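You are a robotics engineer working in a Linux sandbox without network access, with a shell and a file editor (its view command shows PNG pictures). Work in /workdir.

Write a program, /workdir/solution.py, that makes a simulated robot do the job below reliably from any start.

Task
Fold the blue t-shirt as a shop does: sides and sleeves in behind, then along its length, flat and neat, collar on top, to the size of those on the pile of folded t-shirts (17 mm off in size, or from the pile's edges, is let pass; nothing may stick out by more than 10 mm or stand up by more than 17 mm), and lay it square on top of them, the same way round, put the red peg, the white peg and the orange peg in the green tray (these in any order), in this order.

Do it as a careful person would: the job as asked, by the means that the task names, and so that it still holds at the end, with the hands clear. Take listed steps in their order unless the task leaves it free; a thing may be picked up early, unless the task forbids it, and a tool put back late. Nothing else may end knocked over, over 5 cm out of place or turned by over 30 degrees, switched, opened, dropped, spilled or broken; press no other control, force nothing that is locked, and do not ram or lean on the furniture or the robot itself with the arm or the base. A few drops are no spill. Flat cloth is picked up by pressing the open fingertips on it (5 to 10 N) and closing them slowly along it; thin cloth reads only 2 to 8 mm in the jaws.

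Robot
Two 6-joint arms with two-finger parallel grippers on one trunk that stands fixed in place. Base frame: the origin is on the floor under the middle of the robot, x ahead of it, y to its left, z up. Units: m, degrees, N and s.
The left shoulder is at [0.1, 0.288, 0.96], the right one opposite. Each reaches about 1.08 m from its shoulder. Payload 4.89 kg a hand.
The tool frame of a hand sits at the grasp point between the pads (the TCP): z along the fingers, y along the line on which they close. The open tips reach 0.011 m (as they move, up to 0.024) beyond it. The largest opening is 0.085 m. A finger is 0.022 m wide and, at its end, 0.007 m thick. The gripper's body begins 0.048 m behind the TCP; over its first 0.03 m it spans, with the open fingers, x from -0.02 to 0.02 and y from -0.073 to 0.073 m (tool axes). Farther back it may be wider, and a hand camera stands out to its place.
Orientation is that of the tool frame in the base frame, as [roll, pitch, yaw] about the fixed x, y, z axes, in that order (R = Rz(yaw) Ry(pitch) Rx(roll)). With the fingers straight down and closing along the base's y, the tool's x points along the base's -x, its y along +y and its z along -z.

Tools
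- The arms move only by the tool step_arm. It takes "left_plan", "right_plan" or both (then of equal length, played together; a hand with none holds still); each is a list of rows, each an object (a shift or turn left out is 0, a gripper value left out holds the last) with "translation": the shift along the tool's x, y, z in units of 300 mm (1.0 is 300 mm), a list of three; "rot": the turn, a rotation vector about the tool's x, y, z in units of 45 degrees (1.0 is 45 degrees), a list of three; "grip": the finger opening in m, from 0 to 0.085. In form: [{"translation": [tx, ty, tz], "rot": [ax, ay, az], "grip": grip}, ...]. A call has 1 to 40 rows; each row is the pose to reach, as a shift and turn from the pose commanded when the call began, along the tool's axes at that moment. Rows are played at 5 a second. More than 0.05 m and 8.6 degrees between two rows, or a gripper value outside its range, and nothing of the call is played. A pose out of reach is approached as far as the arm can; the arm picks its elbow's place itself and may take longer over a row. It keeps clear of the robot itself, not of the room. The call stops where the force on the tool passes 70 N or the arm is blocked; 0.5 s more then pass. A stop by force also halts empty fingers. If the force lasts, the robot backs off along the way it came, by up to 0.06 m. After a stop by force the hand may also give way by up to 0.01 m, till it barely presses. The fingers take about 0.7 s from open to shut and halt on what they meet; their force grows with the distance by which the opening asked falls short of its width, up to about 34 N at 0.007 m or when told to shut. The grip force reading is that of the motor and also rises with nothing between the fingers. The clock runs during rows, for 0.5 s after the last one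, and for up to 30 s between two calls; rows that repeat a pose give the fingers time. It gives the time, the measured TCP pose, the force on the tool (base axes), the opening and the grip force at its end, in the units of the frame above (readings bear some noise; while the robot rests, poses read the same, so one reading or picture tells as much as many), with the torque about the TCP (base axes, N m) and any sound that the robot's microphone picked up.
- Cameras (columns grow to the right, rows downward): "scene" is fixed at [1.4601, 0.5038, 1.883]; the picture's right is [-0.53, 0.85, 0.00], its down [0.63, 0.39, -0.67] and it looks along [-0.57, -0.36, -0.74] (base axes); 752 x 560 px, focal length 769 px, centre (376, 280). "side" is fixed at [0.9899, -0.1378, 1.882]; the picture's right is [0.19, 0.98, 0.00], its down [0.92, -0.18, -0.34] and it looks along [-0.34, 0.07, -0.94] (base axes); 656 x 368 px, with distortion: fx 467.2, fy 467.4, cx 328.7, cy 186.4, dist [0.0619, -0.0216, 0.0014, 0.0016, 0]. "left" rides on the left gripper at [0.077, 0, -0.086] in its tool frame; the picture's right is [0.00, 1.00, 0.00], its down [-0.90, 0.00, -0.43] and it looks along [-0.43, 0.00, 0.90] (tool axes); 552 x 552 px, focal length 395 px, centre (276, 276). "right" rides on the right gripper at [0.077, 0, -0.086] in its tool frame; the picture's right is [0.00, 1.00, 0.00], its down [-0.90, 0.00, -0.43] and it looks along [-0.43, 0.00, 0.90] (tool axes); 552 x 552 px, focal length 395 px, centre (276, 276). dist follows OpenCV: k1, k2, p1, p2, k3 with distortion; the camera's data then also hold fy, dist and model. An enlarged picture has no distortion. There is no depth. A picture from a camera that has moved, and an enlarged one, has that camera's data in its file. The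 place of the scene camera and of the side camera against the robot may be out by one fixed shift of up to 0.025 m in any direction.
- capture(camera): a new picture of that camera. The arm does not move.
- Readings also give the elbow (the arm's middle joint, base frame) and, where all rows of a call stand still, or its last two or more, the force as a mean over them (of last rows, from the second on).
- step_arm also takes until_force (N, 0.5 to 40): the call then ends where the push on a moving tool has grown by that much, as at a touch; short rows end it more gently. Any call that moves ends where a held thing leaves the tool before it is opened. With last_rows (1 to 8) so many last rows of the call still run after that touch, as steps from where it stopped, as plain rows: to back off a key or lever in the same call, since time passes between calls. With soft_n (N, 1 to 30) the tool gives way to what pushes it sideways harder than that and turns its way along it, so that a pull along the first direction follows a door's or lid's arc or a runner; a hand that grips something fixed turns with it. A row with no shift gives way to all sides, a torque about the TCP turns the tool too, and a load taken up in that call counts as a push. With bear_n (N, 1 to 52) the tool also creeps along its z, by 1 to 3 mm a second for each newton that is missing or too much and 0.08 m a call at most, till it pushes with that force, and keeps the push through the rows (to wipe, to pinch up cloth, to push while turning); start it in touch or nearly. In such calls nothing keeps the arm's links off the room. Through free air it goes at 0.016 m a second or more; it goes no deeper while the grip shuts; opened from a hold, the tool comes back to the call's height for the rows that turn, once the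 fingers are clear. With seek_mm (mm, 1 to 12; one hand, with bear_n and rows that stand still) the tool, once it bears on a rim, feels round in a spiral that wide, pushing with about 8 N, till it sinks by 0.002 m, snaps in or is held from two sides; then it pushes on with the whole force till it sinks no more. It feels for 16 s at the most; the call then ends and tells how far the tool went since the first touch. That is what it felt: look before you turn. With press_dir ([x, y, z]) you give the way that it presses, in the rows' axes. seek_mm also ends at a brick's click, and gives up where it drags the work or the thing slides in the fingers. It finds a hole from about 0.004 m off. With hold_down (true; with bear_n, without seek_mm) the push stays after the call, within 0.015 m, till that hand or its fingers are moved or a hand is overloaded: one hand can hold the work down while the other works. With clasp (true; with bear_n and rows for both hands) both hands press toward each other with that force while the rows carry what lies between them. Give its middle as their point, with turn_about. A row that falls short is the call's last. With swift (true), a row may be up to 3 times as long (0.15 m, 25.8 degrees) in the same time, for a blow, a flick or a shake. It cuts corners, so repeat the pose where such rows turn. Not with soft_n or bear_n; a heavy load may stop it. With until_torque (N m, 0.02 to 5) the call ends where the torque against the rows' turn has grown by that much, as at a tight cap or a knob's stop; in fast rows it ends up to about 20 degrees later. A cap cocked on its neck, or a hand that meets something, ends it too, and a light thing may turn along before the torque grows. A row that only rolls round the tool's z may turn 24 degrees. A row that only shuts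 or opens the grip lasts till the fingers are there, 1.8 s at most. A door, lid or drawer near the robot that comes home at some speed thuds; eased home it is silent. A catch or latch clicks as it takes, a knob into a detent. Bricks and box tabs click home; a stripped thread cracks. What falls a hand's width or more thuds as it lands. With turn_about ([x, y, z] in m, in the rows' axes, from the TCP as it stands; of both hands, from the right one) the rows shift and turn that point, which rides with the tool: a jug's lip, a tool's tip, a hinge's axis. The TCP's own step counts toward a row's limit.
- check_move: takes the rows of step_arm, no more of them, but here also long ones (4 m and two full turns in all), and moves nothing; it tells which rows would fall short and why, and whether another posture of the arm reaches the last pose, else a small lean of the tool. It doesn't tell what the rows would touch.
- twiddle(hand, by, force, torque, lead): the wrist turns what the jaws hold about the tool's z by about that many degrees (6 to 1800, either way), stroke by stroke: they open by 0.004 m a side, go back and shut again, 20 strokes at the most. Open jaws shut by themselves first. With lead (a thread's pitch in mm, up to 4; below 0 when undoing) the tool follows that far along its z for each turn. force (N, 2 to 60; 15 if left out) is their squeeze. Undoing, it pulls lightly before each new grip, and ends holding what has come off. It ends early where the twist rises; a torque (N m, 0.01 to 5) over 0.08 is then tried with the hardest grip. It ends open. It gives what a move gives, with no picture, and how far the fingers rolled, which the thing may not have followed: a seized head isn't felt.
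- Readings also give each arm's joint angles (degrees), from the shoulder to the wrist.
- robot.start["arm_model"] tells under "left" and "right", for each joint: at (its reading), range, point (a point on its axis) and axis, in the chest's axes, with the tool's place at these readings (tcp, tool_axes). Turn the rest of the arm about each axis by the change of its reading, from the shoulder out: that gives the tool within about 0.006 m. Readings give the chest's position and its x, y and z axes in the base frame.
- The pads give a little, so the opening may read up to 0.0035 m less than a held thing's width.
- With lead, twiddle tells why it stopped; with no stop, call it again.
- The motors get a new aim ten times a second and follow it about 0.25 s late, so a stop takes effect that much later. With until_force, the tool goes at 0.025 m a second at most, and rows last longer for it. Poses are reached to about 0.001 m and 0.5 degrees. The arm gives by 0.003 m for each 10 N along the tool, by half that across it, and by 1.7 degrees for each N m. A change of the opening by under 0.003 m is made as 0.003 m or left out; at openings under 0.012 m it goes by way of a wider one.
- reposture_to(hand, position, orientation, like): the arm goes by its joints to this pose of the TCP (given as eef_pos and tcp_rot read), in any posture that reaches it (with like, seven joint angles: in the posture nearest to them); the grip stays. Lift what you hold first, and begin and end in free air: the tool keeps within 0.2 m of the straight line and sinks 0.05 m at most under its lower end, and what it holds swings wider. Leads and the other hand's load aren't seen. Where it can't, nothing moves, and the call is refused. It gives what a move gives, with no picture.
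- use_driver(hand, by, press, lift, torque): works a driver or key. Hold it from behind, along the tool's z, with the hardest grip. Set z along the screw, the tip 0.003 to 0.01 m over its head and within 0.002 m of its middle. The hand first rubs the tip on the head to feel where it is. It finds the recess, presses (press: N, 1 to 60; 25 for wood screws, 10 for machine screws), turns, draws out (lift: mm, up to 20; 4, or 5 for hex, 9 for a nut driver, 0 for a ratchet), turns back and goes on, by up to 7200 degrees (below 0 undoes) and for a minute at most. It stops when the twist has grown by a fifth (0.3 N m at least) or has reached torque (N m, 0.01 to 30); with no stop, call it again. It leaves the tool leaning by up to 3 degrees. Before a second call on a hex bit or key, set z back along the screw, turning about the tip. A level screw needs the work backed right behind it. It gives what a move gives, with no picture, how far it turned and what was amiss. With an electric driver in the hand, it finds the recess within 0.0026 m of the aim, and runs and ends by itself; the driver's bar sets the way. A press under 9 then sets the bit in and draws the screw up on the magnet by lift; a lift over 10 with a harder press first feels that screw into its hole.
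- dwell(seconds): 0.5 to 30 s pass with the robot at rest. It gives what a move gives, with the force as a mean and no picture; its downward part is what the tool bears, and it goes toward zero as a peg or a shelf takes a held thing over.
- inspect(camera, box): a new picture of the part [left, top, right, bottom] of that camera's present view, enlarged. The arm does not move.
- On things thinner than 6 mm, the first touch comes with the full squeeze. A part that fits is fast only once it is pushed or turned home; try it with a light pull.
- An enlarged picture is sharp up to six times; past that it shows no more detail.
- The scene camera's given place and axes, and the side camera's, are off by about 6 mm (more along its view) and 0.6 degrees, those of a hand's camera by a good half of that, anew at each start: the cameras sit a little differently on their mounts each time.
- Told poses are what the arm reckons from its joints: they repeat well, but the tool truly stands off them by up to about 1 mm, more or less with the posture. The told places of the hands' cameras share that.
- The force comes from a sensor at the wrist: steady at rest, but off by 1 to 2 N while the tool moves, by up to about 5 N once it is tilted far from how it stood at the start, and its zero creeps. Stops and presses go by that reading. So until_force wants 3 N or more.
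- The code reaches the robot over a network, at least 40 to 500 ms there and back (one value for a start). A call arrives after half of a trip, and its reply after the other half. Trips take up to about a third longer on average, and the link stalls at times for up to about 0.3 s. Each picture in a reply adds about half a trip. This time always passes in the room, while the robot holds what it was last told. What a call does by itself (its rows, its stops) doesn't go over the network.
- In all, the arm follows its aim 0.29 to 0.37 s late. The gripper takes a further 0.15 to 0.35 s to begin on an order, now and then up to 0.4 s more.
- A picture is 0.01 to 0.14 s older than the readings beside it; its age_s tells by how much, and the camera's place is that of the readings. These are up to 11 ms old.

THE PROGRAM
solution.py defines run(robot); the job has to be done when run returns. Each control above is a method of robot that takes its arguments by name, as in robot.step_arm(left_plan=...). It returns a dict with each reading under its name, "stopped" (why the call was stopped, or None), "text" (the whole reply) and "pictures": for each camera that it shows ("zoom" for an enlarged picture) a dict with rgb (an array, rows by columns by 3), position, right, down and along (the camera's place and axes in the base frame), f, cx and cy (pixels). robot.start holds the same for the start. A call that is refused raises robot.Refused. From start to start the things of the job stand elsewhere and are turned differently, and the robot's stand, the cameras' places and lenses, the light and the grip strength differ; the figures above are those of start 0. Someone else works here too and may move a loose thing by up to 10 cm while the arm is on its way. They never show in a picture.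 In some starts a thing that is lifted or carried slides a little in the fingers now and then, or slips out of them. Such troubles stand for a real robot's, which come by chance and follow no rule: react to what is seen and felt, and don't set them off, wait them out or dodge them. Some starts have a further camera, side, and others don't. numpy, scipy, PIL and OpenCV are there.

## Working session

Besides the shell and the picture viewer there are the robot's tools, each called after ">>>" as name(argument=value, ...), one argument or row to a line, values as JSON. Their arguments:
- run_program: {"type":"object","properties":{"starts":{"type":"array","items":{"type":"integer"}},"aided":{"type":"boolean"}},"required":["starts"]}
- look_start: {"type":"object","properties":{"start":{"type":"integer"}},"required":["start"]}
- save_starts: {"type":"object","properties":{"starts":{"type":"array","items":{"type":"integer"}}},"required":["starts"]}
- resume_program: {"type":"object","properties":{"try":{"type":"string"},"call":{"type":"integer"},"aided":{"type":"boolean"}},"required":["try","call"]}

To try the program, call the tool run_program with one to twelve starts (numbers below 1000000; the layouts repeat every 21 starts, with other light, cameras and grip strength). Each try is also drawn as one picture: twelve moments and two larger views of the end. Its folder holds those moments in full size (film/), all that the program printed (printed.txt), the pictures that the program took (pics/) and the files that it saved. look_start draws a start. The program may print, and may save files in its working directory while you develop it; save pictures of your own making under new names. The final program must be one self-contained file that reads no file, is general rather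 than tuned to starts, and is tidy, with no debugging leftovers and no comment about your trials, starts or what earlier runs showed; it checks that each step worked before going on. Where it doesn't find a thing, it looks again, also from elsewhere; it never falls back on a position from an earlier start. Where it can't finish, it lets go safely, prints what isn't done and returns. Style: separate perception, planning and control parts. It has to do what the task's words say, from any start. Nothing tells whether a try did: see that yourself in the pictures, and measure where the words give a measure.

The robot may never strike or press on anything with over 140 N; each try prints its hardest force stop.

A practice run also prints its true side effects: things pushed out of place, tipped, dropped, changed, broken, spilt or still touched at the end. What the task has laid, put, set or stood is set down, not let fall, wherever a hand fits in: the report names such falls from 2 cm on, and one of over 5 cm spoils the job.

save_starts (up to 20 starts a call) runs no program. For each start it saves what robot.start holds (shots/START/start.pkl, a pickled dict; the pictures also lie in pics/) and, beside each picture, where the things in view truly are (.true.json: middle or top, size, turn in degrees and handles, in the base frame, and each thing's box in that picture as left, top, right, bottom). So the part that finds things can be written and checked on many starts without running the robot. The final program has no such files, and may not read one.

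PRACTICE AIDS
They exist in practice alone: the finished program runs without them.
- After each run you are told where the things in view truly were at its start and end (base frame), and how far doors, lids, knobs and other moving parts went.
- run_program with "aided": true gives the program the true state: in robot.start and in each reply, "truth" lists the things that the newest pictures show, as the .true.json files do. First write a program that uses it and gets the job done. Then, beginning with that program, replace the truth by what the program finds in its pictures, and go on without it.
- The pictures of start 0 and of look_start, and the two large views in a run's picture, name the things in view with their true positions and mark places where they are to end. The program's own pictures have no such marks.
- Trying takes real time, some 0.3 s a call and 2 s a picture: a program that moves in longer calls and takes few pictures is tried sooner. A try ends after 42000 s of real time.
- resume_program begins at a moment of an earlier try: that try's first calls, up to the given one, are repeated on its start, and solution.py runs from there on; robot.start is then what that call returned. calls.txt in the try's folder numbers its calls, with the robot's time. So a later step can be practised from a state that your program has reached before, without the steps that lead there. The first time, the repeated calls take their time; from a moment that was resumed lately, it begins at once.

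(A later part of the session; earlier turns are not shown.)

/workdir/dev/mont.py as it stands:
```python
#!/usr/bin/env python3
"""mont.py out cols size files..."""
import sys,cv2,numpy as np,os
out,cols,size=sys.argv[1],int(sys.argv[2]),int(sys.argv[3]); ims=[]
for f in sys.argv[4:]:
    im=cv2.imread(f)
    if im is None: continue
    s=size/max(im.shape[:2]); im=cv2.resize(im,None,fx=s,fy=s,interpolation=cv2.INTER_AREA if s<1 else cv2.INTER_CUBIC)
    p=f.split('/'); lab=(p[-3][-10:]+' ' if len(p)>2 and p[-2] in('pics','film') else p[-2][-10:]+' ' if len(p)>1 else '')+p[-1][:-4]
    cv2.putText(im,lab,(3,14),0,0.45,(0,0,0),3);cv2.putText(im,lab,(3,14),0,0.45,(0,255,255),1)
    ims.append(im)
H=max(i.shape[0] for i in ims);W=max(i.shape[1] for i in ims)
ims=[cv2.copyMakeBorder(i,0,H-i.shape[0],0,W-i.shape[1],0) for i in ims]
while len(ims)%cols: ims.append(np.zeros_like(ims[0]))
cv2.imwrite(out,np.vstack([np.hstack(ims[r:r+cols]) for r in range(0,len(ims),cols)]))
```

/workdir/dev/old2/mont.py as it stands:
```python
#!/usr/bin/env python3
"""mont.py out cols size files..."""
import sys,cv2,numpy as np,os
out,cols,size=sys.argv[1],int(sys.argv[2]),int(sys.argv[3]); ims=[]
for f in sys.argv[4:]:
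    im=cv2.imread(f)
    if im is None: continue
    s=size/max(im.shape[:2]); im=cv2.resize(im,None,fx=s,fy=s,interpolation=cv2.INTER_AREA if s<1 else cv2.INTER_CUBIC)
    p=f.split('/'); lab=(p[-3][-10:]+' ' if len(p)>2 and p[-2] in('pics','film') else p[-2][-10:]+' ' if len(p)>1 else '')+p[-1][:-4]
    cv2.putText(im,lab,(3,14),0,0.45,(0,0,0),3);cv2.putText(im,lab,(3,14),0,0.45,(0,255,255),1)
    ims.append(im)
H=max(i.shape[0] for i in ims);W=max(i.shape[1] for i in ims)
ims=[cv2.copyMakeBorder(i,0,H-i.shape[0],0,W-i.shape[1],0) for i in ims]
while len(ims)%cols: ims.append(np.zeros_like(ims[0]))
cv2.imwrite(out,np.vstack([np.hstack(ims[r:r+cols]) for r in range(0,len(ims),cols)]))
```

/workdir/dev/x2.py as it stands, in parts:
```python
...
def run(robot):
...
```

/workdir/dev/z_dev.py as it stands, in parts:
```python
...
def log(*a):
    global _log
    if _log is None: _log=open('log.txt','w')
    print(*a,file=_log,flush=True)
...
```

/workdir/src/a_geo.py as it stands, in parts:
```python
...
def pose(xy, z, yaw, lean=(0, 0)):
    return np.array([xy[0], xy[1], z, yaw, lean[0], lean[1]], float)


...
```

>>> run_program(
  starts=[0,4,13,16,6,9,10,2,7,11,1,17],
  aided=true,
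)

```text
start 0: the program ran to its end; ended at 307 s after 152 calls; force stops 0; side effects: child tee is still touched; picture: runs/017_start0/film.png
truly, at the start (base frame, m): blue t-shirt middle [0.955, 0.29, 0.775], its own corners (two of the hem, then the upper outer ends) [[1.0, 0.264, 0.747], [0.935, 0.277, 0.747], [0.867, 0.279, 0.747], [1.024, 0.32, 0.747]], the middle of its top edge [0.902, 0.311, 0.768], 20% lying open; red peg middle [0.733, 0.391, 0.748], turned -5.0 degrees; peg dish top [0.73, -0.54, 0.744], turned -90.0 degrees; white peg middle [0.71, 0.256, 0.748], turned -8.0 degrees; orange peg middle [0.808, 0.061, 0.748], turned 2.0 degrees
truly, at the end (base frame, m): blue t-shirt middle [0.746, -0.057, 1.115], its own corners (two of the hem, then the upper outer ends) [[0.766, -0.068, 0.877], [0.839, -0.055, 1.053], [0.75, -0.057, 1.411], [0.766, -0.041, 0.909]], the middle of its top edge [0.782, 0.023, 1.159], 10% lying open; red peg middle [0.733, 0.391, 0.748], turned -5.0 degrees; peg dish top [0.73, -0.54, 0.744], turned -90.0 degrees; white peg middle [0.726, -0.713, 0.748], turned 0.0 degrees; orange peg middle [0.732, -0.663, 0.748], turned 0.0 degrees
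trouble the lowest tip of the t-shirt was not caught

start 4: the program ran to its end; ended at 49 s after 28 calls; force stops 0; side effects: none; picture: runs/017_start4/film.png
truly, at the start (base frame, m): blue t-shirt middle [0.905, 0.592, 0.775], its own corners (two of the hem, then the upper outer ends) [[0.952, 0.569, 0.747], [0.887, 0.578, 0.747], [0.819, 0.576, 0.747], [0.973, 0.625, 0.747]], the middle of its top edge [0.851, 0.609, 0.768], 21% lying open; red peg middle [0.693, 0.719, 0.748], turned 66.0 degrees; peg dish top [0.68, -0.19, 0.744], turned -90.0 degrees; white peg middle [0.665, 0.61, 0.748], turned 17.0 degrees; orange peg middle [0.707, 0.486, 0.748], turned -101.0 degrees; green tray middle [0.68, -0.19, 0.757], turned -90.0 degrees
truly, at the end (base frame, m): blue t-shirt middle [0.905, 0.592, 0.775], its own corners (two of the hem, then the upper outer ends) [[0.952, 0.569, 0.747], [0.887, 0.578, 0.747], [0.819, 0.576, 0.747], [0.973, 0.625, 0.747]], the middle of its top edge [0.851, 0.609, 0.768], 21% lying open; red peg middle [0.693, 0.719, 0.748], turned 66.0 degrees; peg dish top [0.68, -0.19, 0.744], turned -90.0 degrees; white peg middle [0.665, 0.61, 0.748], turned 17.0 degrees; orange peg middle [0.623, 0.462, 0.748], turned -99.0 degrees; wicker basket middle [0.906, 0.586, 0.775], turned -3.0 degrees
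trouble the orange peg was not found

start 13: the program ran to its end; ended at 211 s after 119 calls; force stops 0; side effects: child tee is still touched; picture: runs/017_start13/film.png
truly, at the start (base frame, m): blue t-shirt middle [0.901, 0.025, 0.775], its own corners (two of the hem, then the upper outer ends) [[0.947, 0.001, 0.747], [0.882, 0.011, 0.747], [0.814, 0.011, 0.747], [0.969, 0.057, 0.747]], the middle of its top edge [0.847, 0.044, 0.768], 20% lying open; red peg middle [0.694, 0.081, 0.748], turned 74.0 degrees; peg dish top [0.68, -0.79, 0.744], turned -90.0 degrees; white peg middle [0.667, -0.006, 0.748], turned -12.0 degrees; orange peg middle [0.679, -0.102, 0.748], turned 159.0 degrees; wicker basket middle [0.902, 0.019, 0.775], turned -4.0 degrees; green tray middle [0.68, -0.79, 0.757], turned -90.0 degrees
truly, at the end (base frame, m): blue t-shirt middle [0.705, -0.059, 1.064], its own corners (two of the hem, then the upper outer ends) [[0.748, 0.0, 1.068], [0.703, -0.059, 1.353], [0.701, 0.009, 1.0], [0.701, -0.118, 0.852]], the middle of its top edge [0.787, -0.011, 0.912], 12% lying open; red peg middle [0.675, -1.01, 0.748], turned 0.0 degrees; peg dish top [0.68, -0.79, 0.744], turned -90.0 degrees; white peg middle [0.68, -0.961, 0.748], turned 0.0 degrees; orange peg middle [0.667, -0.911, 0.748], turned 180.0 degrees
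trouble the lowest tip of the t-shirt was not caught

start 16: the program ran to its end; ended at 261 s after 146 calls; force stops 0; side effects: child tee is still touched; picture: runs/017_start16/film.png
truly, at the start (base frame, m): blue t-shirt middle [0.896, -0.003, 0.775], its own corners (two of the hem, then the upper outer ends) [[0.948, -0.011, 0.747], [0.883, -0.022, 0.747], [0.818, -0.044, 0.747], [0.951, 0.049, 0.747]], the middle of its top edge [0.839, -0.002, 0.768], 20% lying open; red peg middle [0.667, 0.075, 0.748], turned 26.0 degrees; peg dish top [0.68, -0.79, 0.744], turned -90.0 degrees; white peg middle [0.654, -0.018, 0.748], turned -30.0 degrees; orange peg middle [0.651, -0.157, 0.748], turned -72.0 degrees
truly, at the end (base frame, m): blue t-shirt middle [0.71, -0.066, 1.108], its own corners (two of the hem, then the upper outer ends) [[0.702, -0.061, 1.396], [0.781, -0.08, 1.129], [0.732, -0.059, 0.9], [0.727, -0.124, 1.041]], the middle of its top edge [0.735, -0.031, 0.956], 10% lying open; red peg middle [0.687, -1.008, 0.748], turned 0.0 degrees; peg dish top [0.68, -0.79, 0.744], turned -90.0 degrees; white peg middle [0.682, -0.958, 0.748], turned -1.0 degrees; orange peg middle [0.682, -0.908, 0.748], turned -180.0 degrees
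trouble the lowest tip of the t-shirt was not caught

start 6: the program ran to its end; ended at 80 s after 32 calls; force stops 0; side effects: peg dish was pushed out of place; picture: runs/017_start6/film.png
truly, at the start (base frame, m): blue t-shirt middle [0.907, 0.119, 0.775], its own corners (two of the hem, then the upper outer ends) [[0.958, 0.11, 0.747], [0.893, 0.1, 0.747], [0.829, 0.079, 0.747], [0.962, 0.17, 0.747]], the middle of its top edge [0.85, 0.12, 0.768], 20% lying open; red peg middle [0.654, 0.245, 0.748], turned 92.0 degrees; peg dish top [0.68, -0.69, 0.744], turned -90.0 degrees; white peg middle [0.65, 0.168, 0.748], turned -3.0 degrees; orange peg middle [0.64, 0.069, 0.748], turned 117.0 degrees; wicker basket middle [0.91, 0.114, 0.775], turned 13.0 degrees
truly, at the end (base frame, m): blue t-shirt middle [0.907, 0.119, 0.775], its own corners (two of the hem, then the upper outer ends) [[0.958, 0.11, 0.747], [0.893, 0.1, 0.747], [0.829, 0.079, 0.747], [0.962, 0.17, 0.747]], the middle of its top edge [0.85, 0.12, 0.768], 20% lying open; red peg middle [0.654, 0.245, 0.748], turned 92.0 degrees; peg dish top [0.688, -0.842, 0.744], turned -85.0 degrees; white peg middle [0.65, 0.168, 0.748], turned -3.0 degrees; orange peg middle [0.664, -0.03, 0.749], turned 102.0 degrees; green tray middle [0.688, -0.842, 0.757], turned -85.0 degrees; folded red t-shirt middle [1.007, -0.692, 0.771], turned -111.0 degrees
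trouble the orange peg was not found

start 9: the program ran to its end; ended at 221 s after 132 calls; force stops 0; side effects: child tee is still touched; picture: runs/017_start9/film.png
truly, at the start (base frame, m): blue t-shirt middle [0.905, 0.298, 0.775], its own corners (two of the hem, then the upper outer ends) [[0.95, 0.272, 0.747], [0.885, 0.285, 0.747], [0.817, 0.288, 0.747], [0.974, 0.327, 0.747]], the middle of its top edge [0.852, 0.319, 0.768], 20% lying open; red peg middle [0.675, 0.413, 0.748], turned -71.0 degrees; peg dish top [0.68, -0.49, 0.744], turned -90.0 degrees; white peg middle [0.664, 0.321, 0.748], turned 6.0 degrees; orange peg middle [0.662, 0.113, 0.748], turned -89.0 degrees; wicker basket middle [0.905, 0.292, 0.775], turned -7.0 degrees
truly, at the end (base frame, m): blue t-shirt middle [0.701, -0.058, 1.121], its own corners (two of the hem, then the upper outer ends) [[0.662, -0.021, 1.126], [0.693, -0.061, 1.406], [0.711, -0.001, 1.16], [0.738, -0.063, 0.9]], the middle of its top edge [0.72, -0.064, 0.953], 11% lying open; red peg middle [0.675, 0.413, 0.748], turned -71.0 degrees; peg dish top [0.68, -0.49, 0.744], turned -90.0 degrees; white peg middle [0.674, -0.661, 0.748], turned 1.0 degrees; orange peg middle [0.673, -0.611, 0.748], turned 180.0 degrees; green tray middle [0.68, -0.49, 0.757], turned -90.0 degrees; folded white t-shirt middle [0.923, -0.407, 0.75], turned -114.0 degrees; folded red t-shirt middle [0.924, -0.414, 0.771], turned -111.0 degrees
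trouble the lowest tip of the t-shirt was not caught

start 10: the program ran to its end; ended at 185 s after 104 calls; force stops 0; side effects: child tee is still touched; picture: runs/017_start10/film.png
truly, at the start (base frame, m): blue t-shirt middle [0.903, 0.449, 0.775], its own corners (two of the hem, then the upper outer ends) [[0.952, 0.431, 0.747], [0.886, 0.434, 0.747], [0.818, 0.426, 0.747], [0.967, 0.489, 0.747]], the middle of its top edge [0.848, 0.462, 0.768], 20% lying open; red peg middle [0.681, 0.488, 0.748], turned 77.0 degrees; peg dish top [0.68, -0.39, 0.744], turned -90.0 degrees; white peg middle [0.679, 0.384, 0.748], turned -22.0 degrees; orange peg middle [0.715, 0.27, 0.748], turned -90.0 degrees
truly, at the end (base frame, m): blue t-shirt middle [0.91, 0.351, 0.898], its own corners (two of the hem, then the upper outer ends) [[0.81, 0.333, 0.747], [0.858, 0.313, 0.791], [0.917, 0.316, 0.916], [0.89, 0.414, 0.766]], the middle of its top edge [0.876, 0.289, 0.987], 12% lying open; red peg middle [0.675, -0.611, 0.748], turned 0.0 degrees; peg dish top [0.68, -0.39, 0.744], turned -90.0 degrees; white peg middle [0.678, -0.56, 0.748], turned 0.0 degrees; orange peg middle [0.674, -0.507, 0.748], turned 0.0 degrees; folded red t-shirt middle [0.925, -0.288, 0.771], turned -103.0 degrees; wicker basket middle [0.905, 0.444, 0.775], turned 2.0 degrees; folded white t-shirt middle [0.924, -0.287, 0.75], turned -106.0 degrees
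trouble the t-shirt is not in the fingers

start 2: the program ran to its end; ended at 376 s after 178 calls; force stops 0; side effects: child tee is still touched; picture: runs/017_start2/film.png
truly, at the start (base frame, m): blue t-shirt middle [0.957, 0.379, 0.775], its own corners (two of the hem, then the upper outer ends) [[0.998, 0.346, 0.747], [0.936, 0.37, 0.747], [0.87, 0.384, 0.747], [1.031, 0.396, 0.747]], the middle of its top edge [0.909, 0.409, 0.768], 20% lying open; red peg middle [0.734, 0.434, 0.748], turned -92.0 degrees; peg dish top [0.73, -0.44, 0.744], turned -90.0 degrees; white peg middle [0.712, 0.353, 0.748], turned -2.0 degrees; orange peg middle [0.691, 0.177, 0.748], turned -88.0 degrees
truly, at the end (base frame, m): blue t-shirt middle [0.758, -0.061, 1.111], its own corners (two of the hem, then the upper outer ends) [[0.688, 0.02, 1.062], [0.815, -0.088, 0.885], [0.783, -0.051, 0.91], [0.76, -0.053, 1.4]], the middle of its top edge [0.723, -0.04, 1.137], 12% lying open; red peg middle [0.734, 0.434, 0.748], turned -92.0 degrees; peg dish top [0.73, -0.44, 0.744], turned -90.0 degrees; white peg middle [0.73, -0.61, 0.748], turned 0.0 degrees; orange peg middle [0.735, -0.56, 0.748], turned -179.0 degrees; green tray middle [0.73, -0.44, 0.757], turned -90.0 degrees; folded white t-shirt middle [0.967, -0.469, 0.75], turned -109.0 degrees; folded red t-shirt middle [0.968, -0.473, 0.771], turned -106.0 degrees
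trouble the lowest tip of the t-shirt was not caught

start 7: the program ran to its end; ended at 101 s after 44 calls; force stops 0; side effects: dolly peg on the floor; peg dish was pushed out of place; peg dish was dropped, not set down; picture: runs/017_start7/film.png
truly, at the start (base frame, m): blue t-shirt middle [0.951, 0.151, 0.775], its own corners (two of the hem, then the upper outer ends) [[1.002, 0.141, 0.747], [0.937, 0.133, 0.747], [0.872, 0.114, 0.747], [1.008, 0.201, 0.747]], the middle of its top edge [0.894, 0.154, 0.768], 20% lying open; red peg middle [0.707, 0.324, 0.748], turned 123.0 degrees; peg dish top [0.73, -0.64, 0.744], turned -90.0 degrees; white peg middle [0.704, 0.193, 0.748], turned 11.0 degrees; orange peg middle [0.701, 0.1, 0.748], turned -42.0 degrees
truly, at the end (base frame, m): blue t-shirt middle [0.951, 0.151, 0.775], its own corners (two of the hem, then the upper outer ends) [[1.002, 0.141, 0.747], [0.937, 0.133, 0.747], [0.872, 0.114, 0.747], [1.008, 0.201, 0.747]], the middle of its top edge [0.894, 0.154, 0.768], 20% lying open; red peg middle [0.707, 0.324, 0.748], turned 123.0 degrees; peg dish top [0.931, -1.483, 0.004], turned -92.0 degrees; white peg middle [0.705, 0.072, 0.749], turned 45.0 degrees; orange peg middle [1.102, -1.273, 0.008], turned -55.0 degrees; folded red t-shirt middle [0.952, -0.602, 0.771], turned -85.0 degrees; folded white t-shirt middle [0.953, -0.597, 0.75], turned -88.0 degrees
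trouble the white peg was not found

start 11: the program ran to its end; ended at 196 s after 118 calls; force stops 0; side effects: child tee on the floor; tee pile was pushed out of place; picture: runs/017_start11/film.png
truly, at the start (base frame, m): blue t-shirt middle [0.95, 0.536, 0.775], its own corners (two of the hem, then the upper outer ends) [[0.995, 0.51, 0.747], [0.93, 0.524, 0.747], [0.862, 0.527, 0.747], [1.02, 0.564, 0.747]], the middle of its top edge [0.897, 0.558, 0.768], 20% lying open; red peg middle [0.715, 0.6, 0.748], turned -18.0 degrees; peg dish top [0.73, -0.24, 0.744], turned -90.0 degrees; white peg middle [0.696, 0.542, 0.748], turned 0.0 degrees; orange peg middle [0.717, 0.467, 0.748], turned -79.0 degrees
truly, at the end (base frame, m): blue t-shirt middle [0.608, 0.021, 0.022], its own corners (two of the hem, then the upper outer ends) [[0.65, -0.093, 0.046], [0.58, 0.158, 0.047], [0.657, 0.226, 0.001], [0.693, -0.142, 0.008]], the middle of its top edge [0.621, 0.027, 0.002], 26% lying open; red peg middle [0.715, 0.6, 0.748], turned -18.0 degrees; peg dish top [0.73, -0.24, 0.744], turned -90.0 degrees; white peg middle [0.696, 0.542, 0.748], turned 0.0 degrees; orange peg middle [0.723, -0.365, 0.748], turned 0.0 degrees
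trouble the t-shirt was not found

start 1: the program ran to its end; ended at 66 s after 32 calls; force stops 0; side effects: peg dish was pushed out of place; picture: runs/017_start1/film.png
truly, at the start (base frame, m): blue t-shirt middle [0.91, 0.085, 0.775], its own corners (two of the hem, then the upper outer ends) [[0.962, 0.08, 0.747], [0.897, 0.066, 0.747], [0.834, 0.04, 0.747], [0.961, 0.141, 0.747]], the middle of its top edge [0.853, 0.083, 0.768], 20% lying open; red peg middle [0.669, 0.201, 0.748], turned 158.0 degrees; peg dish top [0.68, -0.74, 0.744], turned -90.0 degrees; white peg middle [0.656, 0.079, 0.748], turned -20.0 degrees; orange peg middle [0.666, 0.008, 0.748], turned -10.0 degrees
truly, at the end (base frame, m): blue t-shirt middle [0.91, 0.085, 0.775], its own corners (two of the hem, then the upper outer ends) [[0.962, 0.08, 0.747], [0.897, 0.066, 0.747], [0.834, 0.04, 0.747], [0.961, 0.141, 0.747]], the middle of its top edge [0.853, 0.083, 0.768], 20% lying open; red peg middle [0.669, 0.201, 0.748], turned 158.0 degrees; peg dish top [0.674, -0.891, 0.744], turned -93.0 degrees; white peg middle [0.656, 0.079, 0.748], turned -20.0 degrees; orange peg middle [0.663, -0.118, 0.748], turned -9.0 degrees; green tray middle [0.674, -0.891, 0.757], turned -93.0 degrees
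trouble the orange peg was not found

start 17: the program ran to its end; ended at 282 s after 134 calls; force stops 0; side effects: none; picture: runs/017_start17/film.png
truly, at the start (base frame, m): blue t-shirt middle [0.897, 0.342, 0.775], its own corners (two of the hem, then the upper outer ends) [[0.948, 0.329, 0.747], [0.882, 0.324, 0.747], [0.816, 0.309, 0.747], [0.956, 0.389, 0.747]], the middle of its top edge [0.841, 0.348, 0.768], 20% lying open; red peg middle [0.654, 0.402, 0.748], turned -11.0 degrees; peg dish top [0.68, -0.49, 0.744], turned -90.0 degrees; white peg middle [0.65, 0.263, 0.748], turned 30.0 degrees; orange peg middle [0.73, 0.083, 0.748], turned -49.0 degrees
truly, at the end (base frame, m): blue t-shirt middle [0.704, -0.016, 0.747], its own corners (two of the hem, then the upper outer ends) [[0.683, 0.208, 0.751], [0.735, 0.205, 0.757], [0.635, -0.102, 0.757], [0.759, -0.126, 0.746]], the middle of its top edge [0.7, -0.214, 0.742], 49% lying open; red peg middle [0.654, 0.402, 0.748], turned -11.0 degrees; peg dish top [0.68, -0.49, 0.744], turned -90.0 degrees; white peg middle [0.685, -0.658, 0.748], turned 0.0 degrees; orange peg middle [0.683, -0.606, 0.748], turned 0.0 degrees; wicker basket middle [1.107, 0.35, 0.775], turned 0.0 degrees
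trouble an arm was stopped on its way: None
```

```bash
cd /workdir; cut -c1-210 runs/017_start6/log.txt | tail -28; echo; cut -c1-210 runs/017_start4/log.txt | tail -20
```

```text
#11 PIC left the_basket
   found the basket [0.91  0.112] 14
#12 t19+3.6 7r R35 | r [ 0.929 -0.657  1.065] [-1 15 -8] F[-0.1  1.4  0.4] w0.0853  
#13 PIC right the_pile
   found the pile [ 1.004 -0.695] 159.7
#14 t23+4.0 9r R40 | r [ 0.658 -0.089  0.782] [0 0 0] F[ 0.5 -0.3  0.2] w0.0403  
#15 t27+4.2 27r R46 | r [ 0.658 -0.089  0.742] [0 0 0] F[ 0.2 -0.5  1.6] w0.0403 stopped in row 16 (right hand): the force on the tool changed by as much as was asked; the commanded pose now  
table z 0.739726 right
layout 6 {'cuff': 0, 'short': 0.008, 'hold': 0.02, 'home': 0}
#16 t30+2.7 4r R49 | r [0.69  0.067 0.912] [  0 -12   0] F[ 0.5 -1.4  0.5] w0.0853  
#17 PIC right the_orange_peg
   found the orange peg [0.637 0.064] -61.6
#18 t34+3.4 8r R54 | r [0.638 0.063 0.78 ] [118   0   0] F[ 0.5 -0.2  0.6] w0.04  
#19 t36+2.5 2r R57 | r [0.637 0.063 0.745] [118   0   0] F[ 0.3 -0.3  0. ] w0.04  
#20 t39+2.8 1r R61 | r [0.637 0.063 0.745] [118   0   0] F[ 0.3 -0.3  0.2] w0.0148  
#21 t40+1.6 2r R64 | r [0.637 0.063 0.79 ] [118   0   0] F[ 0.6 -0.6  0.1] w0.0148  
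#22 t42+2.1 20r R67 | r [ 0.647 -0.154  0.79 ] [89  0  0] F[ 0.2  0.  -0.1] w0.0125 stopped in row 6 (right hand): the held thing left the tool; the commanded pose is now the measured one 
#23 t67+24.8 34r R97 | r [ 0.675 -0.74   0.749] [10  0  0] F[-0.2 -1.   0.6] w0.0125 stopped in row 31 (right hand): the force on the tool changed by as much as was asked; the commanded pose now  
#24 t69+1.8 1r R100 | r [ 0.675 -0.739  0.748] [10  0  0] F[ 0.3 -0.4 -0.3] w0.0265  
#25 t71+1.5 2r R102 | r [ 0.675 -0.739  0.799] [10  0  0] F[0.3 0.  0.2] w0.0265  
#26 t73+2.4 3r R105 | r [ 0.732 -0.817  0.911] [  0 -12   0] F[ 0.3 -1.6  0. ] w0.0853  
#27 PIC right the_orange_peg
#28 t75+2.4 3r R109 | r [ 0.713 -0.777  1.031] [50 -8 -9] F[-0.3 -0.4  0.6] w0.0853  
#29 PIC right the_orange_peg
#30 t78+3.1 6r R113 | r [ 0.705 -0.853  1.032] [-50  -6   8] F[ 0.6 -1.2 -0.2] w0.0853  
#31 PIC right the_orange_peg
TROUBLE the orange peg was not found
#32 PIC scene trouble own [[0.958, 0.11, 0.747], [0.893, 0.1, 0.747], [0.829, 0.079, 0.747], [0.962, 0.17, 0.747]] neck [0.85, 0.12, 0.768] top 0.837

   found the pile [ 0.956 -0.071] 197.9
#14 t23+2.9 5r R43 | r [ 0.659 -0.001  0.782] [0 0 0] F[ 0.5 -0.1  0.1] w0.0396  
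#15 t27+4.0 27r R51 | r [ 0.659 -0.     0.742] [0 0 0] F[ 0.3 -0.1  1. ] w0.04 stopped in row 16 (right hand): the force on the tool changed by as much as was asked; the commanded pose now  
table z 0.740281 right
layout 4 {'cuff': 1, 'short': 0.008, 'hold': 0.028, 'home': 0}
#16 t31+3.7 9r R57 | l [0.756 0.485 0.914] [  0 -12   0] F[-0.6 -0.3 -0.4] w0.0853  
#17 PIC left the_orange_peg
   found the orange peg [0.705 0.488] 80.4
#18 t34+3.4 2r R64 | l [0.706 0.488 0.799] [-10   0   0] F[-0.2  0.1  0.1] w0.0396  
#19 t38+3.5 4r R70 | l [0.705 0.488 0.743] [-10   0   0] F[ 0.3 -0.3  0.9] w0.0396 stopped in row 4 (left hand): the force on the tool changed by as much as was asked; the commanded pose now li 
#20 t40+1.6 3r R74 | l [0.677 0.492 0.742] [-9  0  0] F[ 2.8 -0.5  4.1] w0.04  
#21 t41+1.3 2r R76 | l [0.676 0.493 0.791] [-10   0   0] F[ 0.2  0.1 -0.5] w0.0396  
#22 t43+2.0 2r R78 | l [0.729 0.493 0.911] [  0 -12   0] F[-0.3  0.2 -0.2] w0.0848  
#23 PIC left the_orange_peg
#24 t45+2.1 3r R82 | l [0.71  0.534 1.031] [50 -8 -9] F[-0.6  0.1 -0.4] w0.0848  
#25 PIC left the_orange_peg
#26 t48+2.8 6r R87 | l [0.71  0.452 1.031] [-50  -8   9] F[0.1 0.7 0. ] w0.0848  
#27 PIC left the_orange_peg
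TROUBLE the orange peg was not found
#28 PIC scene trouble own [[0.952, 0.569, 0.747], [0.887, 0.578, 0.747], [0.819, 0.576, 0.747], [0.973, 0.625, 0.747]] neck [0.851, 0.609, 0.768] top 0.837
```

```bash
cd /workdir; for s in 7 1; do cut -c1-190 runs/017_start$s/log.txt | sed -n '/layout/,$p' | grep -v PIC; echo; done; python dev/mont.py tmp/a.png 4 400 runs/017_start4/v017*.png runs/017_start4/v02[357]*.png
```

```text
layout 7 {'cuff': 0, 'short': 0.008, 'hold': 0.028, 'home': 0}
#16 t26+1.6 4r R56 | r [0.738 0.089 0.917] [ 0 -7  4] F[ 0.2 -0.8  0.5] w0.0853  
   found the orange peg [0.699 0.1  ] -42.1
#18 t29+2.7 4r R65 | r [0.698 0.101 0.78 ] [-42   0   0] F[-0.2 -0.9  0.3] w0.0408  
#19 t31+2.2 2r R69 | r [0.698 0.1   0.745] [-42   0   0] F[-0.1  0.2  0.9] w0.0408  
#20 t32+1.5 1r R72 | r [0.698 0.101 0.745] [-42   0   0] F[-0.3  0.1  0.6] w0.0152  
#21 t34+1.2 2r R75 | r [0.698 0.101 0.79 ] [-42   0   0] F[-0.3 -0.8 -0.1] w0.0152  
#22 t38+4.8 20r R85 | r [ 0.724 -0.76   0.791] [0 0 0] F[ 0.3 -0.4  0.5] w0.0149  
#23 t41+2.8 3r R90 | r [ 0.724 -0.76   0.747] [0 0 0] F[-0.4  0.   0.8] w0.0149 stopped in row 3 (right hand): the force on the tool changed by as much as was asked; the commanded pose now l
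#24 t42+1.3 1r R91 | r [ 0.724 -0.76   0.747] [0 0 0] F[ 0.2 -0.4 -0.1] w0.026  
#25 t44+1.1 2r R93 | r [ 0.724 -0.76   0.798] [0 0 0] F[-0.5 -0.5  0.5] w0.026  
#26 t46+2.0 2r R96 | r [ 0.779 -0.76   0.912] [  0 -12   0] F[ 0.  -0.9  0.3] w0.0848  
   found the orange peg [ 0.727 -0.76 ] 0.0
#28 t50+4.1 11r R102 | r [0.734 0.169 0.919] [ 1 -3  8] F[-0.8 -0.7  0.3] w0.0848  
   found the white peg [0.702 0.193] 10.1
#30 t53+3.0 2r R107 | r [0.702 0.193 0.783] [10  0  0] F[ 0.  -0.5  0.4] w0.04  
#31 t55+2.2 2r R110 | r [0.702 0.193 0.747] [10  0  0] F[ 0.  -0.7  1. ] w0.04  
#32 t57+1.8 1r R113 | r [0.702 0.193 0.747] [10  0  0] F[-0.3 -0.5  0.9] w0.0152  
#33 t58+1.1 2r R115 | r [0.702 0.193 0.793] [10  0  0] F[-0.6  0.   0.5] w0.0152  
#34 t60+2.0 23r R119 | r [ 0.707 -0.035  0.792] [8 0 0] F[-0.2  0.   0.4] w0.0116 stopped in row 6 (right hand): the held thing left the tool; the commanded pose is now the measured one 
#35 t91+31.7 39r R162 | r [ 0.726 -0.81   0.744] [0 0 0] F[-0.5  0.8  0.1] w0.0116  
#36 t93+1.4 1r R164 | r [ 0.726 -0.81   0.744] [0 0 0] F[-0.6  0.3  0.2] w0.0256  
#37 t94+1.2 2r R166 | r [ 0.726 -0.81   0.795] [0 0 0] F[-0.3  0.2 -0.2] w0.0256  
#38 t96+2.0 2r R169 | r [ 0.78  -0.809  0.913] [  0 -12   0] F[ 0.2 -0.9  0.2] w0.0853  
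#40 t98+1.9 3r R172 | r [ 0.761 -0.769  1.033] [50 -8 -9] F[ 0.6 -0.7  0.3] w0.0853  
#42 t100+2.2 6r R175 | r [ 0.735 -0.835  1.037] [-50  -3   6] F[ 0.2 -0.7  0.3] w0.0853  
TROUBLE the white peg was not found

layout 1 {'cuff': 0, 'short': 0.0, 'hold': 0.028, 'home': 0}
#16 t25+3.0 4r R51 | r [0.726 0.01  0.912] [  0 -12   0] F[-0.8  0.4  0. ] w0.0853  
   found the orange peg [0.682 0.003] -9.5
#18 t27+2.0 3r R59 | r [0.682 0.004 0.781] [-10   0   0] F[-0.7 -0.4 -0.2] w0.0405  
#19 t29+2.1 2r R62 | r [0.682 0.004 0.746] [-10   0   0] F[-0.3 -0.2 -0.3] w0.0401  
#20 t31+2.3 1r R68 | r [0.682 0.004 0.746] [-10   0   0] F[-0.1 -0.2 -0.3] w0.0153  
#21 t32+1.1 2r R70 | r [0.682 0.004 0.79 ] [-10   0   0] F[ 0.  -0.3 -0.9] w0.0153  
#22 t34+1.8 20r R75 | r [ 0.682 -0.223  0.79 ] [-7  0  0] F[-0.4  0.4 -0.8] w0.0116 stopped in row 6 (right hand): the held thing left the tool; the commanded pose is now the measured one 
#23 t58+23.8 33r R107 | r [ 0.684 -0.79   0.749] [-1  0  0] F[-0.4 -0.4  0.1] w0.0116 stopped in row 30 (right hand): the force on the tool changed by as much as was asked; the commanded pos
#24 t59+1.3 1r R109 | r [ 0.684 -0.79   0.749] [-1  0  0] F[-0.2 -0.1  0.1] w0.0255  
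#25 t60+1.1 2r R111 | r [ 0.684 -0.79   0.799] [-1  0  0] F[ 0.   0.2 -1. ] w0.0255  
#26 t62+1.9 3r R113 | r [ 0.738 -0.861  0.912] [  0 -12   0] F[-0.3  0.3 -0.4] w0.0853  
#28 t64+1.4 3r R115 | r [ 0.718 -0.821  1.032] [50 -8 -9] F[-0.7 -0.3 -0.8] w0.0853  
#30 t66+2.0 6r R119 | r [ 0.703 -0.891  1.035] [-50  -4   7] F[-0.4  0.2 -0.4] w0.0853  
TROUBLE the orange peg was not found
```

View /workdir/tmp/a.png

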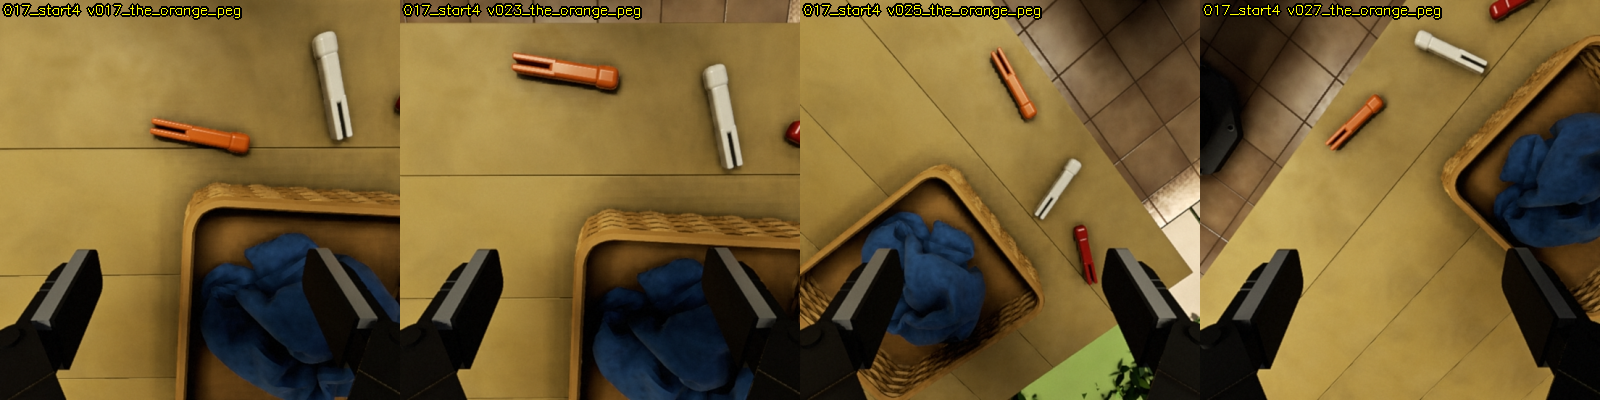

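```bash
cd /workdir; cat > dev/lg.sh <<'EOF'
#!/bin/bash
# lg.sh run_start from-pattern [width]
sed -n "/$2/,\$p" /workdir/runs/$1/log.txt | sed -E 's/own \[\[.*\]\] neck//; s/the force on the tool changed by as much as was asked.*/TOUCH/; s/; the commanded pose.*//; s/ R[0-9]+//; s/  +/ /g; s/\[ /[/g; s/ \]/]/g' | cut -c1-${3:-200}
EOF
chmod +x dev/lg.sh; dev/lg.sh 017_start10 stage | tail -12; echo; dev/lg.sh 017_start11 stage | tail -62
```

```text
#96 t168+1.6 3r | r [0.631 0.018 0.995] [32 46 28] F[0. -1.9 -0.2] w0.0852 
#97 PIC right hang [0.624, 0.065, 1.179] top 1.267
 catch [0.805 0.152 0.891]
#98 t170+2.5 7r | r [0.817 0.161 0.875] [32 52 32] F[-0.1 -2.6 0.4] w0.0852 
#99 t176+5.8 1r | r [0.818 0.16 0.875] [32 52 32] F[0.7 -1.9 0.8] w0.0016 
#100 t178+2.4 8r | l [0.796 0.271 1.14] [-11 50 -10] F[-1.1 0.4 -0.1] w0.0036 | r [0.795 -0.09 1.135] [24 47 20] F[0.3 -1. -0.2] w0.0016 
#101 t183+4.2 17r | l [0.797 0.351 1.14] [-11 50 -10] F[-0.9 0.9 -0.8] w0.0036 | r [0.795 -0.17 1.136] [24 47 20] F[-0.4 -1.8 -0.6] w0.0 
 span 0.5232824888340988
#102 PIC scene dhang [0.732, 0.296, 1.071] top 1.147
#103 t185+2.0 5r | l [0.931 0.347 1.059] [-5 45 -4] F[-0.9 0.9 -0.3] w0.0036 | r [0.93 -0.166 1.055] [16 43 12] F[-0.1 -2. 0.5] w0.0 
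TROUBLE the t-shirt is not in the fingers
#104 PIC scene trouble [0.873, 0.289, 0.988] top 1.066

#69 t113+1.3 3r | l [0.671 0.338 0.761] [-7 20 -2] F[-1.5 0.7 1.1] w0.0276 | r [0.672 -0.017 0.759] [33 17 11] F[0.2 -0.2 -0.1] w0.0279 
#70 t114+1.1 1r | l [0.657 0.34 0.791] [-7 20 -2] F[-1.6 0.1 0.6] w0.0276 | r [0.66 -0.025 0.789] [33 17 11] F[0.4 -0.1 -0.4] w0.0285 
#71 t117+2.4 8r | l [0.89 0.521 1.105] [0 10 3] F[-1.2 0.5 0.3] w0.0849 
#72 PIC left the_basket
 found the basket [0.951 0.537] -8
#73 t119+2.1 4r | l [0.903 0.661 0.846] [-8 36 -5] F[-3. -0.5 2.] w0.0495 
#74 t122+2.7 3r | l [0.903 0.661 0.796] [-8 36 -5] F[-2.5 -0.3 2.2] w0.0495 
#75 t123+1.8 1r | l [0.903 0.661 0.796] [-8 36 -5] F[-2.6 -1.3 2.5] w0.006 
#76 t126+2.8 10r | l [1.085 0.654 0.795] [0 37 0] F[-4. 0.6 1.6] w0.006 
#77 t128+1.6 1r | l [1.085 0.654 0.795] [0 37 0] F[-3. 0.2 1.6] w0.0399 
#78 t129+1.1 2r | l [1.086 0.653 0.855] [0 37 0] F[-3.6 0.1 1.1] w0.0399 
#79 t131+2.3 4r | l [1.007 0.517 1.076] [1 26 5] F[-2.4 0.5 1.3] w0.0852 
#80 PIC left the_basket
 found the basket [1.154 0.543] 0
 TRUE ('wicker basket', [1.149, 0.536, 0.775], 0.0)
#81 t133+2.2 5r | l [0.774 0.196 1.199] [0 2 -4] F[-0.2 0.4 0.2] w0.0852 
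#82 PIC left d1 [0.632, 0.283, 0.742] top 0.796
 pinch off right 10 [0.834 0.224] 0
#83 t137+3.5 11r | r [0.834 0.224 0.807] [11 25 5] F[-0.2 0.1 0.3] w0.0399 
#84 t140+3.0 3r | r [0.834 0.224 0.752] [11 25 5] F[-0.2 -0.3 0.5] w0.0405 
#85 t141+1.0 1r | r [0.834 0.224 0.749] [11 26 5] F[-0.2 -0.7 4.9] w0.0405 
#86 t147+5.8 1r | r [0.834 0.224 0.751] [11 26 5] F[-0.4 0.9 5.3] w0.0036 
#87 t149+2.0 6r | r [0.785 0.223 1.04] [42 32 28] F[0.2 -0.7 -0.4] w0.0036 
#88 t151+2.7 10r | r [0.747 0.072 1.39] [36 57 41] F[-0.7 -0.4 -0.6] w0.0036 
#89 t154+2.6 9r | l [0.701 0.19 0.984] [-68 20 -50] F[1.6 -3.3 1.3] w0.0852 
#90 PIC left hang [0.717, 0.053, 1.154] top 1.404
 lowest [0.753 0.076 0.91]
#91 t156+1.6 3r | l [0.637 0.121 1.024] [-21 50 -19] F[-2. -1.4 2.4] w0.0852 
#92 PIC left hang [0.719, 0.052, 1.154] top 1.405
 catch [0.854 -0.023 0.91]
#93 t158+2.4 7r | l [0.87 -0.027 0.9] [-21 57 -22] F[-2.3 -1.9 2.6] w0.0852 
#94 t160+1.9 1r | l [0.87 -0.027 0.9] [-21 58 -22] F[-2.7 -1.8 2.6] w0.0 
#95 t161+1.4 3r | l [0.778 0.008 0.902] [-22 58 -22] F[-2.1 -2.5 2.6] w0.0852 
#96 t163+1.4 3r | r [0.747 0.073 1.39] [36 57 41] F[-0.5 -0.3 -0.1] w0.0036 
#97 t165+2.0 6r | l [0.707 0.192 1.024] [-68 20 -50] F[2.1 -3.3 0.6] w0.0852 
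#98 PIC left hang [0.696, 0.135, 1.166] top 1.404
 lowest [0.811 0.097 1.055]
#99 t167+2.2 6r | r [0.747 0.073 1.205] [36 46 34] F[-0.2 -0.5 0.3] w0.0036 
#100 t168+1.5 4r | l [0.702 0.19 0.984] [-69 20 -50] F[1.9 -3.1 1.7] w0.0852 
#101 PIC left hang [0.706, 0.047, 0.967] top 1.218
 lowest [0.774 0.084 0.725]
#102 t170+2.0 5r | r [0.747 0.073 1.35] [36 57 41] F[-0.9 -0.3 -0.2] w0.0036 
#103 t172+1.6 4r | l [0.702 0.19 0.984] [-69 20 -50] F[1.7 -3.2 1.4] w0.0852 
#104 PIC left hang [0.716, 0.047, 1.108] top 1.364
 lowest [0.779 0.086 0.855]
#105 t174+1.6 3r | l [0.663 0.129 0.969] [-20 51 -18] F[-1.9 -1.5 2.3] w0.0852 
#106 PIC left hang [0.715, 0.046, 1.109] top 1.364
 catch [0.829 0.045 0.881]
#107 t176+2.2 6r | l [0.844 0.041 0.871] [-20 58 -20] F[-2.5 -1.8 2.5] w0.0852 
#108 t181+5.7 1r | l [0.845 0.041 0.872] [-20 58 -20] F[-2.6 -1.9 2.8] w0.0021 
#109 t184+2.5 8r | l [0.847 0.298 1.14] [-9 51 -7] F[-2.5 -2.2 1.7] w0.0021 | r [0.847 -0.151 1.14] [19 49 17] F[-0.5 0.8 0.6] w0.0036 
#110 t186+1.7 17r | l [0.846 0.312 1.14] [-9 51 -8] F[-2.8 -3.8 1.8] w0.0021 | r [0.847 -0.165 1.14] [19 49 17] F[-0.5 2.5 0.6] w0.0033 stopped in row 5 (right hand): TOUCH
 span 0.47735072934476047
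#111 PIC scene dhang [0.851, 0.061, 1.078] top 1.179
#112 t188+2.0 5r | l [0.982 0.305 1.06] [-7 45 -6] F[-3.6 -2.5 1.6] w0.0021 | r [0.901 -0.158 1.06] [17 43 13] F[-0.3 1.8 0.5] w0.0033 
#113 t191+3.3 13r | l [0.67 0.303 0.756] [-11 20 -4] F[-2.1 -2.3 0.7] w0.0021 | r [0.59 -0.159 0.756] [26 18 8] F[1.4 2.3 0.5] w0.0033 
#114 t192+1.4 3r | l [0.672 0.303 0.76] [-11 20 -4] F[-1.4 0.2 0.7] w0.0279 | r [0.592 -0.16 0.76] [26 18 8] F[0.3 -0.1 -0.3] w0.0285 
#115 t193+1.0 1r | l [0.658 0.306 0.791] [-11 20 -4] F[-1.5 0.2 0.9] w0.0279 | r [0.579 -0.166 0.79] [26 18 8] F[0.4 -0.4 -0.1] w0.0285 
#116 t196+2.2 6r | l [0.763 0.126 1.197] [-1 3 -7] F[-0.2 0.4 0.] w0.0852 
#117 PIC left d2 [0.621, 0.027, 0.002] top 0.066
TROUBLE the t-shirt was not found
#118 PIC scene trouble [0.621, 0.027, 0.002] top 0.066
```

```bash
cd /workdir; ls runs/017_start11/*.png | tr '\n' ' '; python dev/mont.py tmp/a.png 5 330 runs/017_start11/v0[5-9]*{hang,d1}*.png runs/017_start11/v1*.png 2>/dev/null; python - <<'EOF'
import glob,subprocess
fs=[f for f in sorted(glob.glob('/workdir/runs/017_start11/v*.png')) if any(k in f for k in('hang','d1','d2','trouble'))]
subprocess.run(['python','/workdir/dev/mont.py','/workdir/tmp/a.png','5','330']+fs)
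EOF
```

```text
runs/017_start11/film.png runs/017_start11/v002_scan.png runs/017_start11/v003_scan.png runs/017_start11/v005_scan.png runs/017_start11/v006_scan.png runs/017_start11/v008_scan.png runs/017_start11/v009_scan.png runs/017_start11/v011_the_basket.png runs/017_start11/v013_the_pile.png runs/017_start11/v017_the_orange_peg.png runs/017_start11/v027_the_orange_peg.png runs/017_start11/v037_the_orange_peg.png runs/017_start11/v039_the_pile.png runs/017_start11/v045_basket.png runs/017_start11/v053_hang.png runs/017_start11/v056_hang.png runs/017_start11/v059_hang.png runs/017_start11/v061_hang.png runs/017_start11/v066_dhang.png runs/017_start11/v072_the_basket.png runs/017_start11/v080_the_basket.png runs/017_start11/v082_d1.png runs/017_start11/v090_hang.png runs/017_start11/v092_hang.png runs/017_start11/v098_hang.png runs/017_start11/v101_hang.png runs/017_start11/v104_hang.png runs/017_start11/v106_hang.png runs/017_start11/v111_dhang.png runs/017_start11/v117_d2.png runs/017_start11/v118_trouble.png 
```

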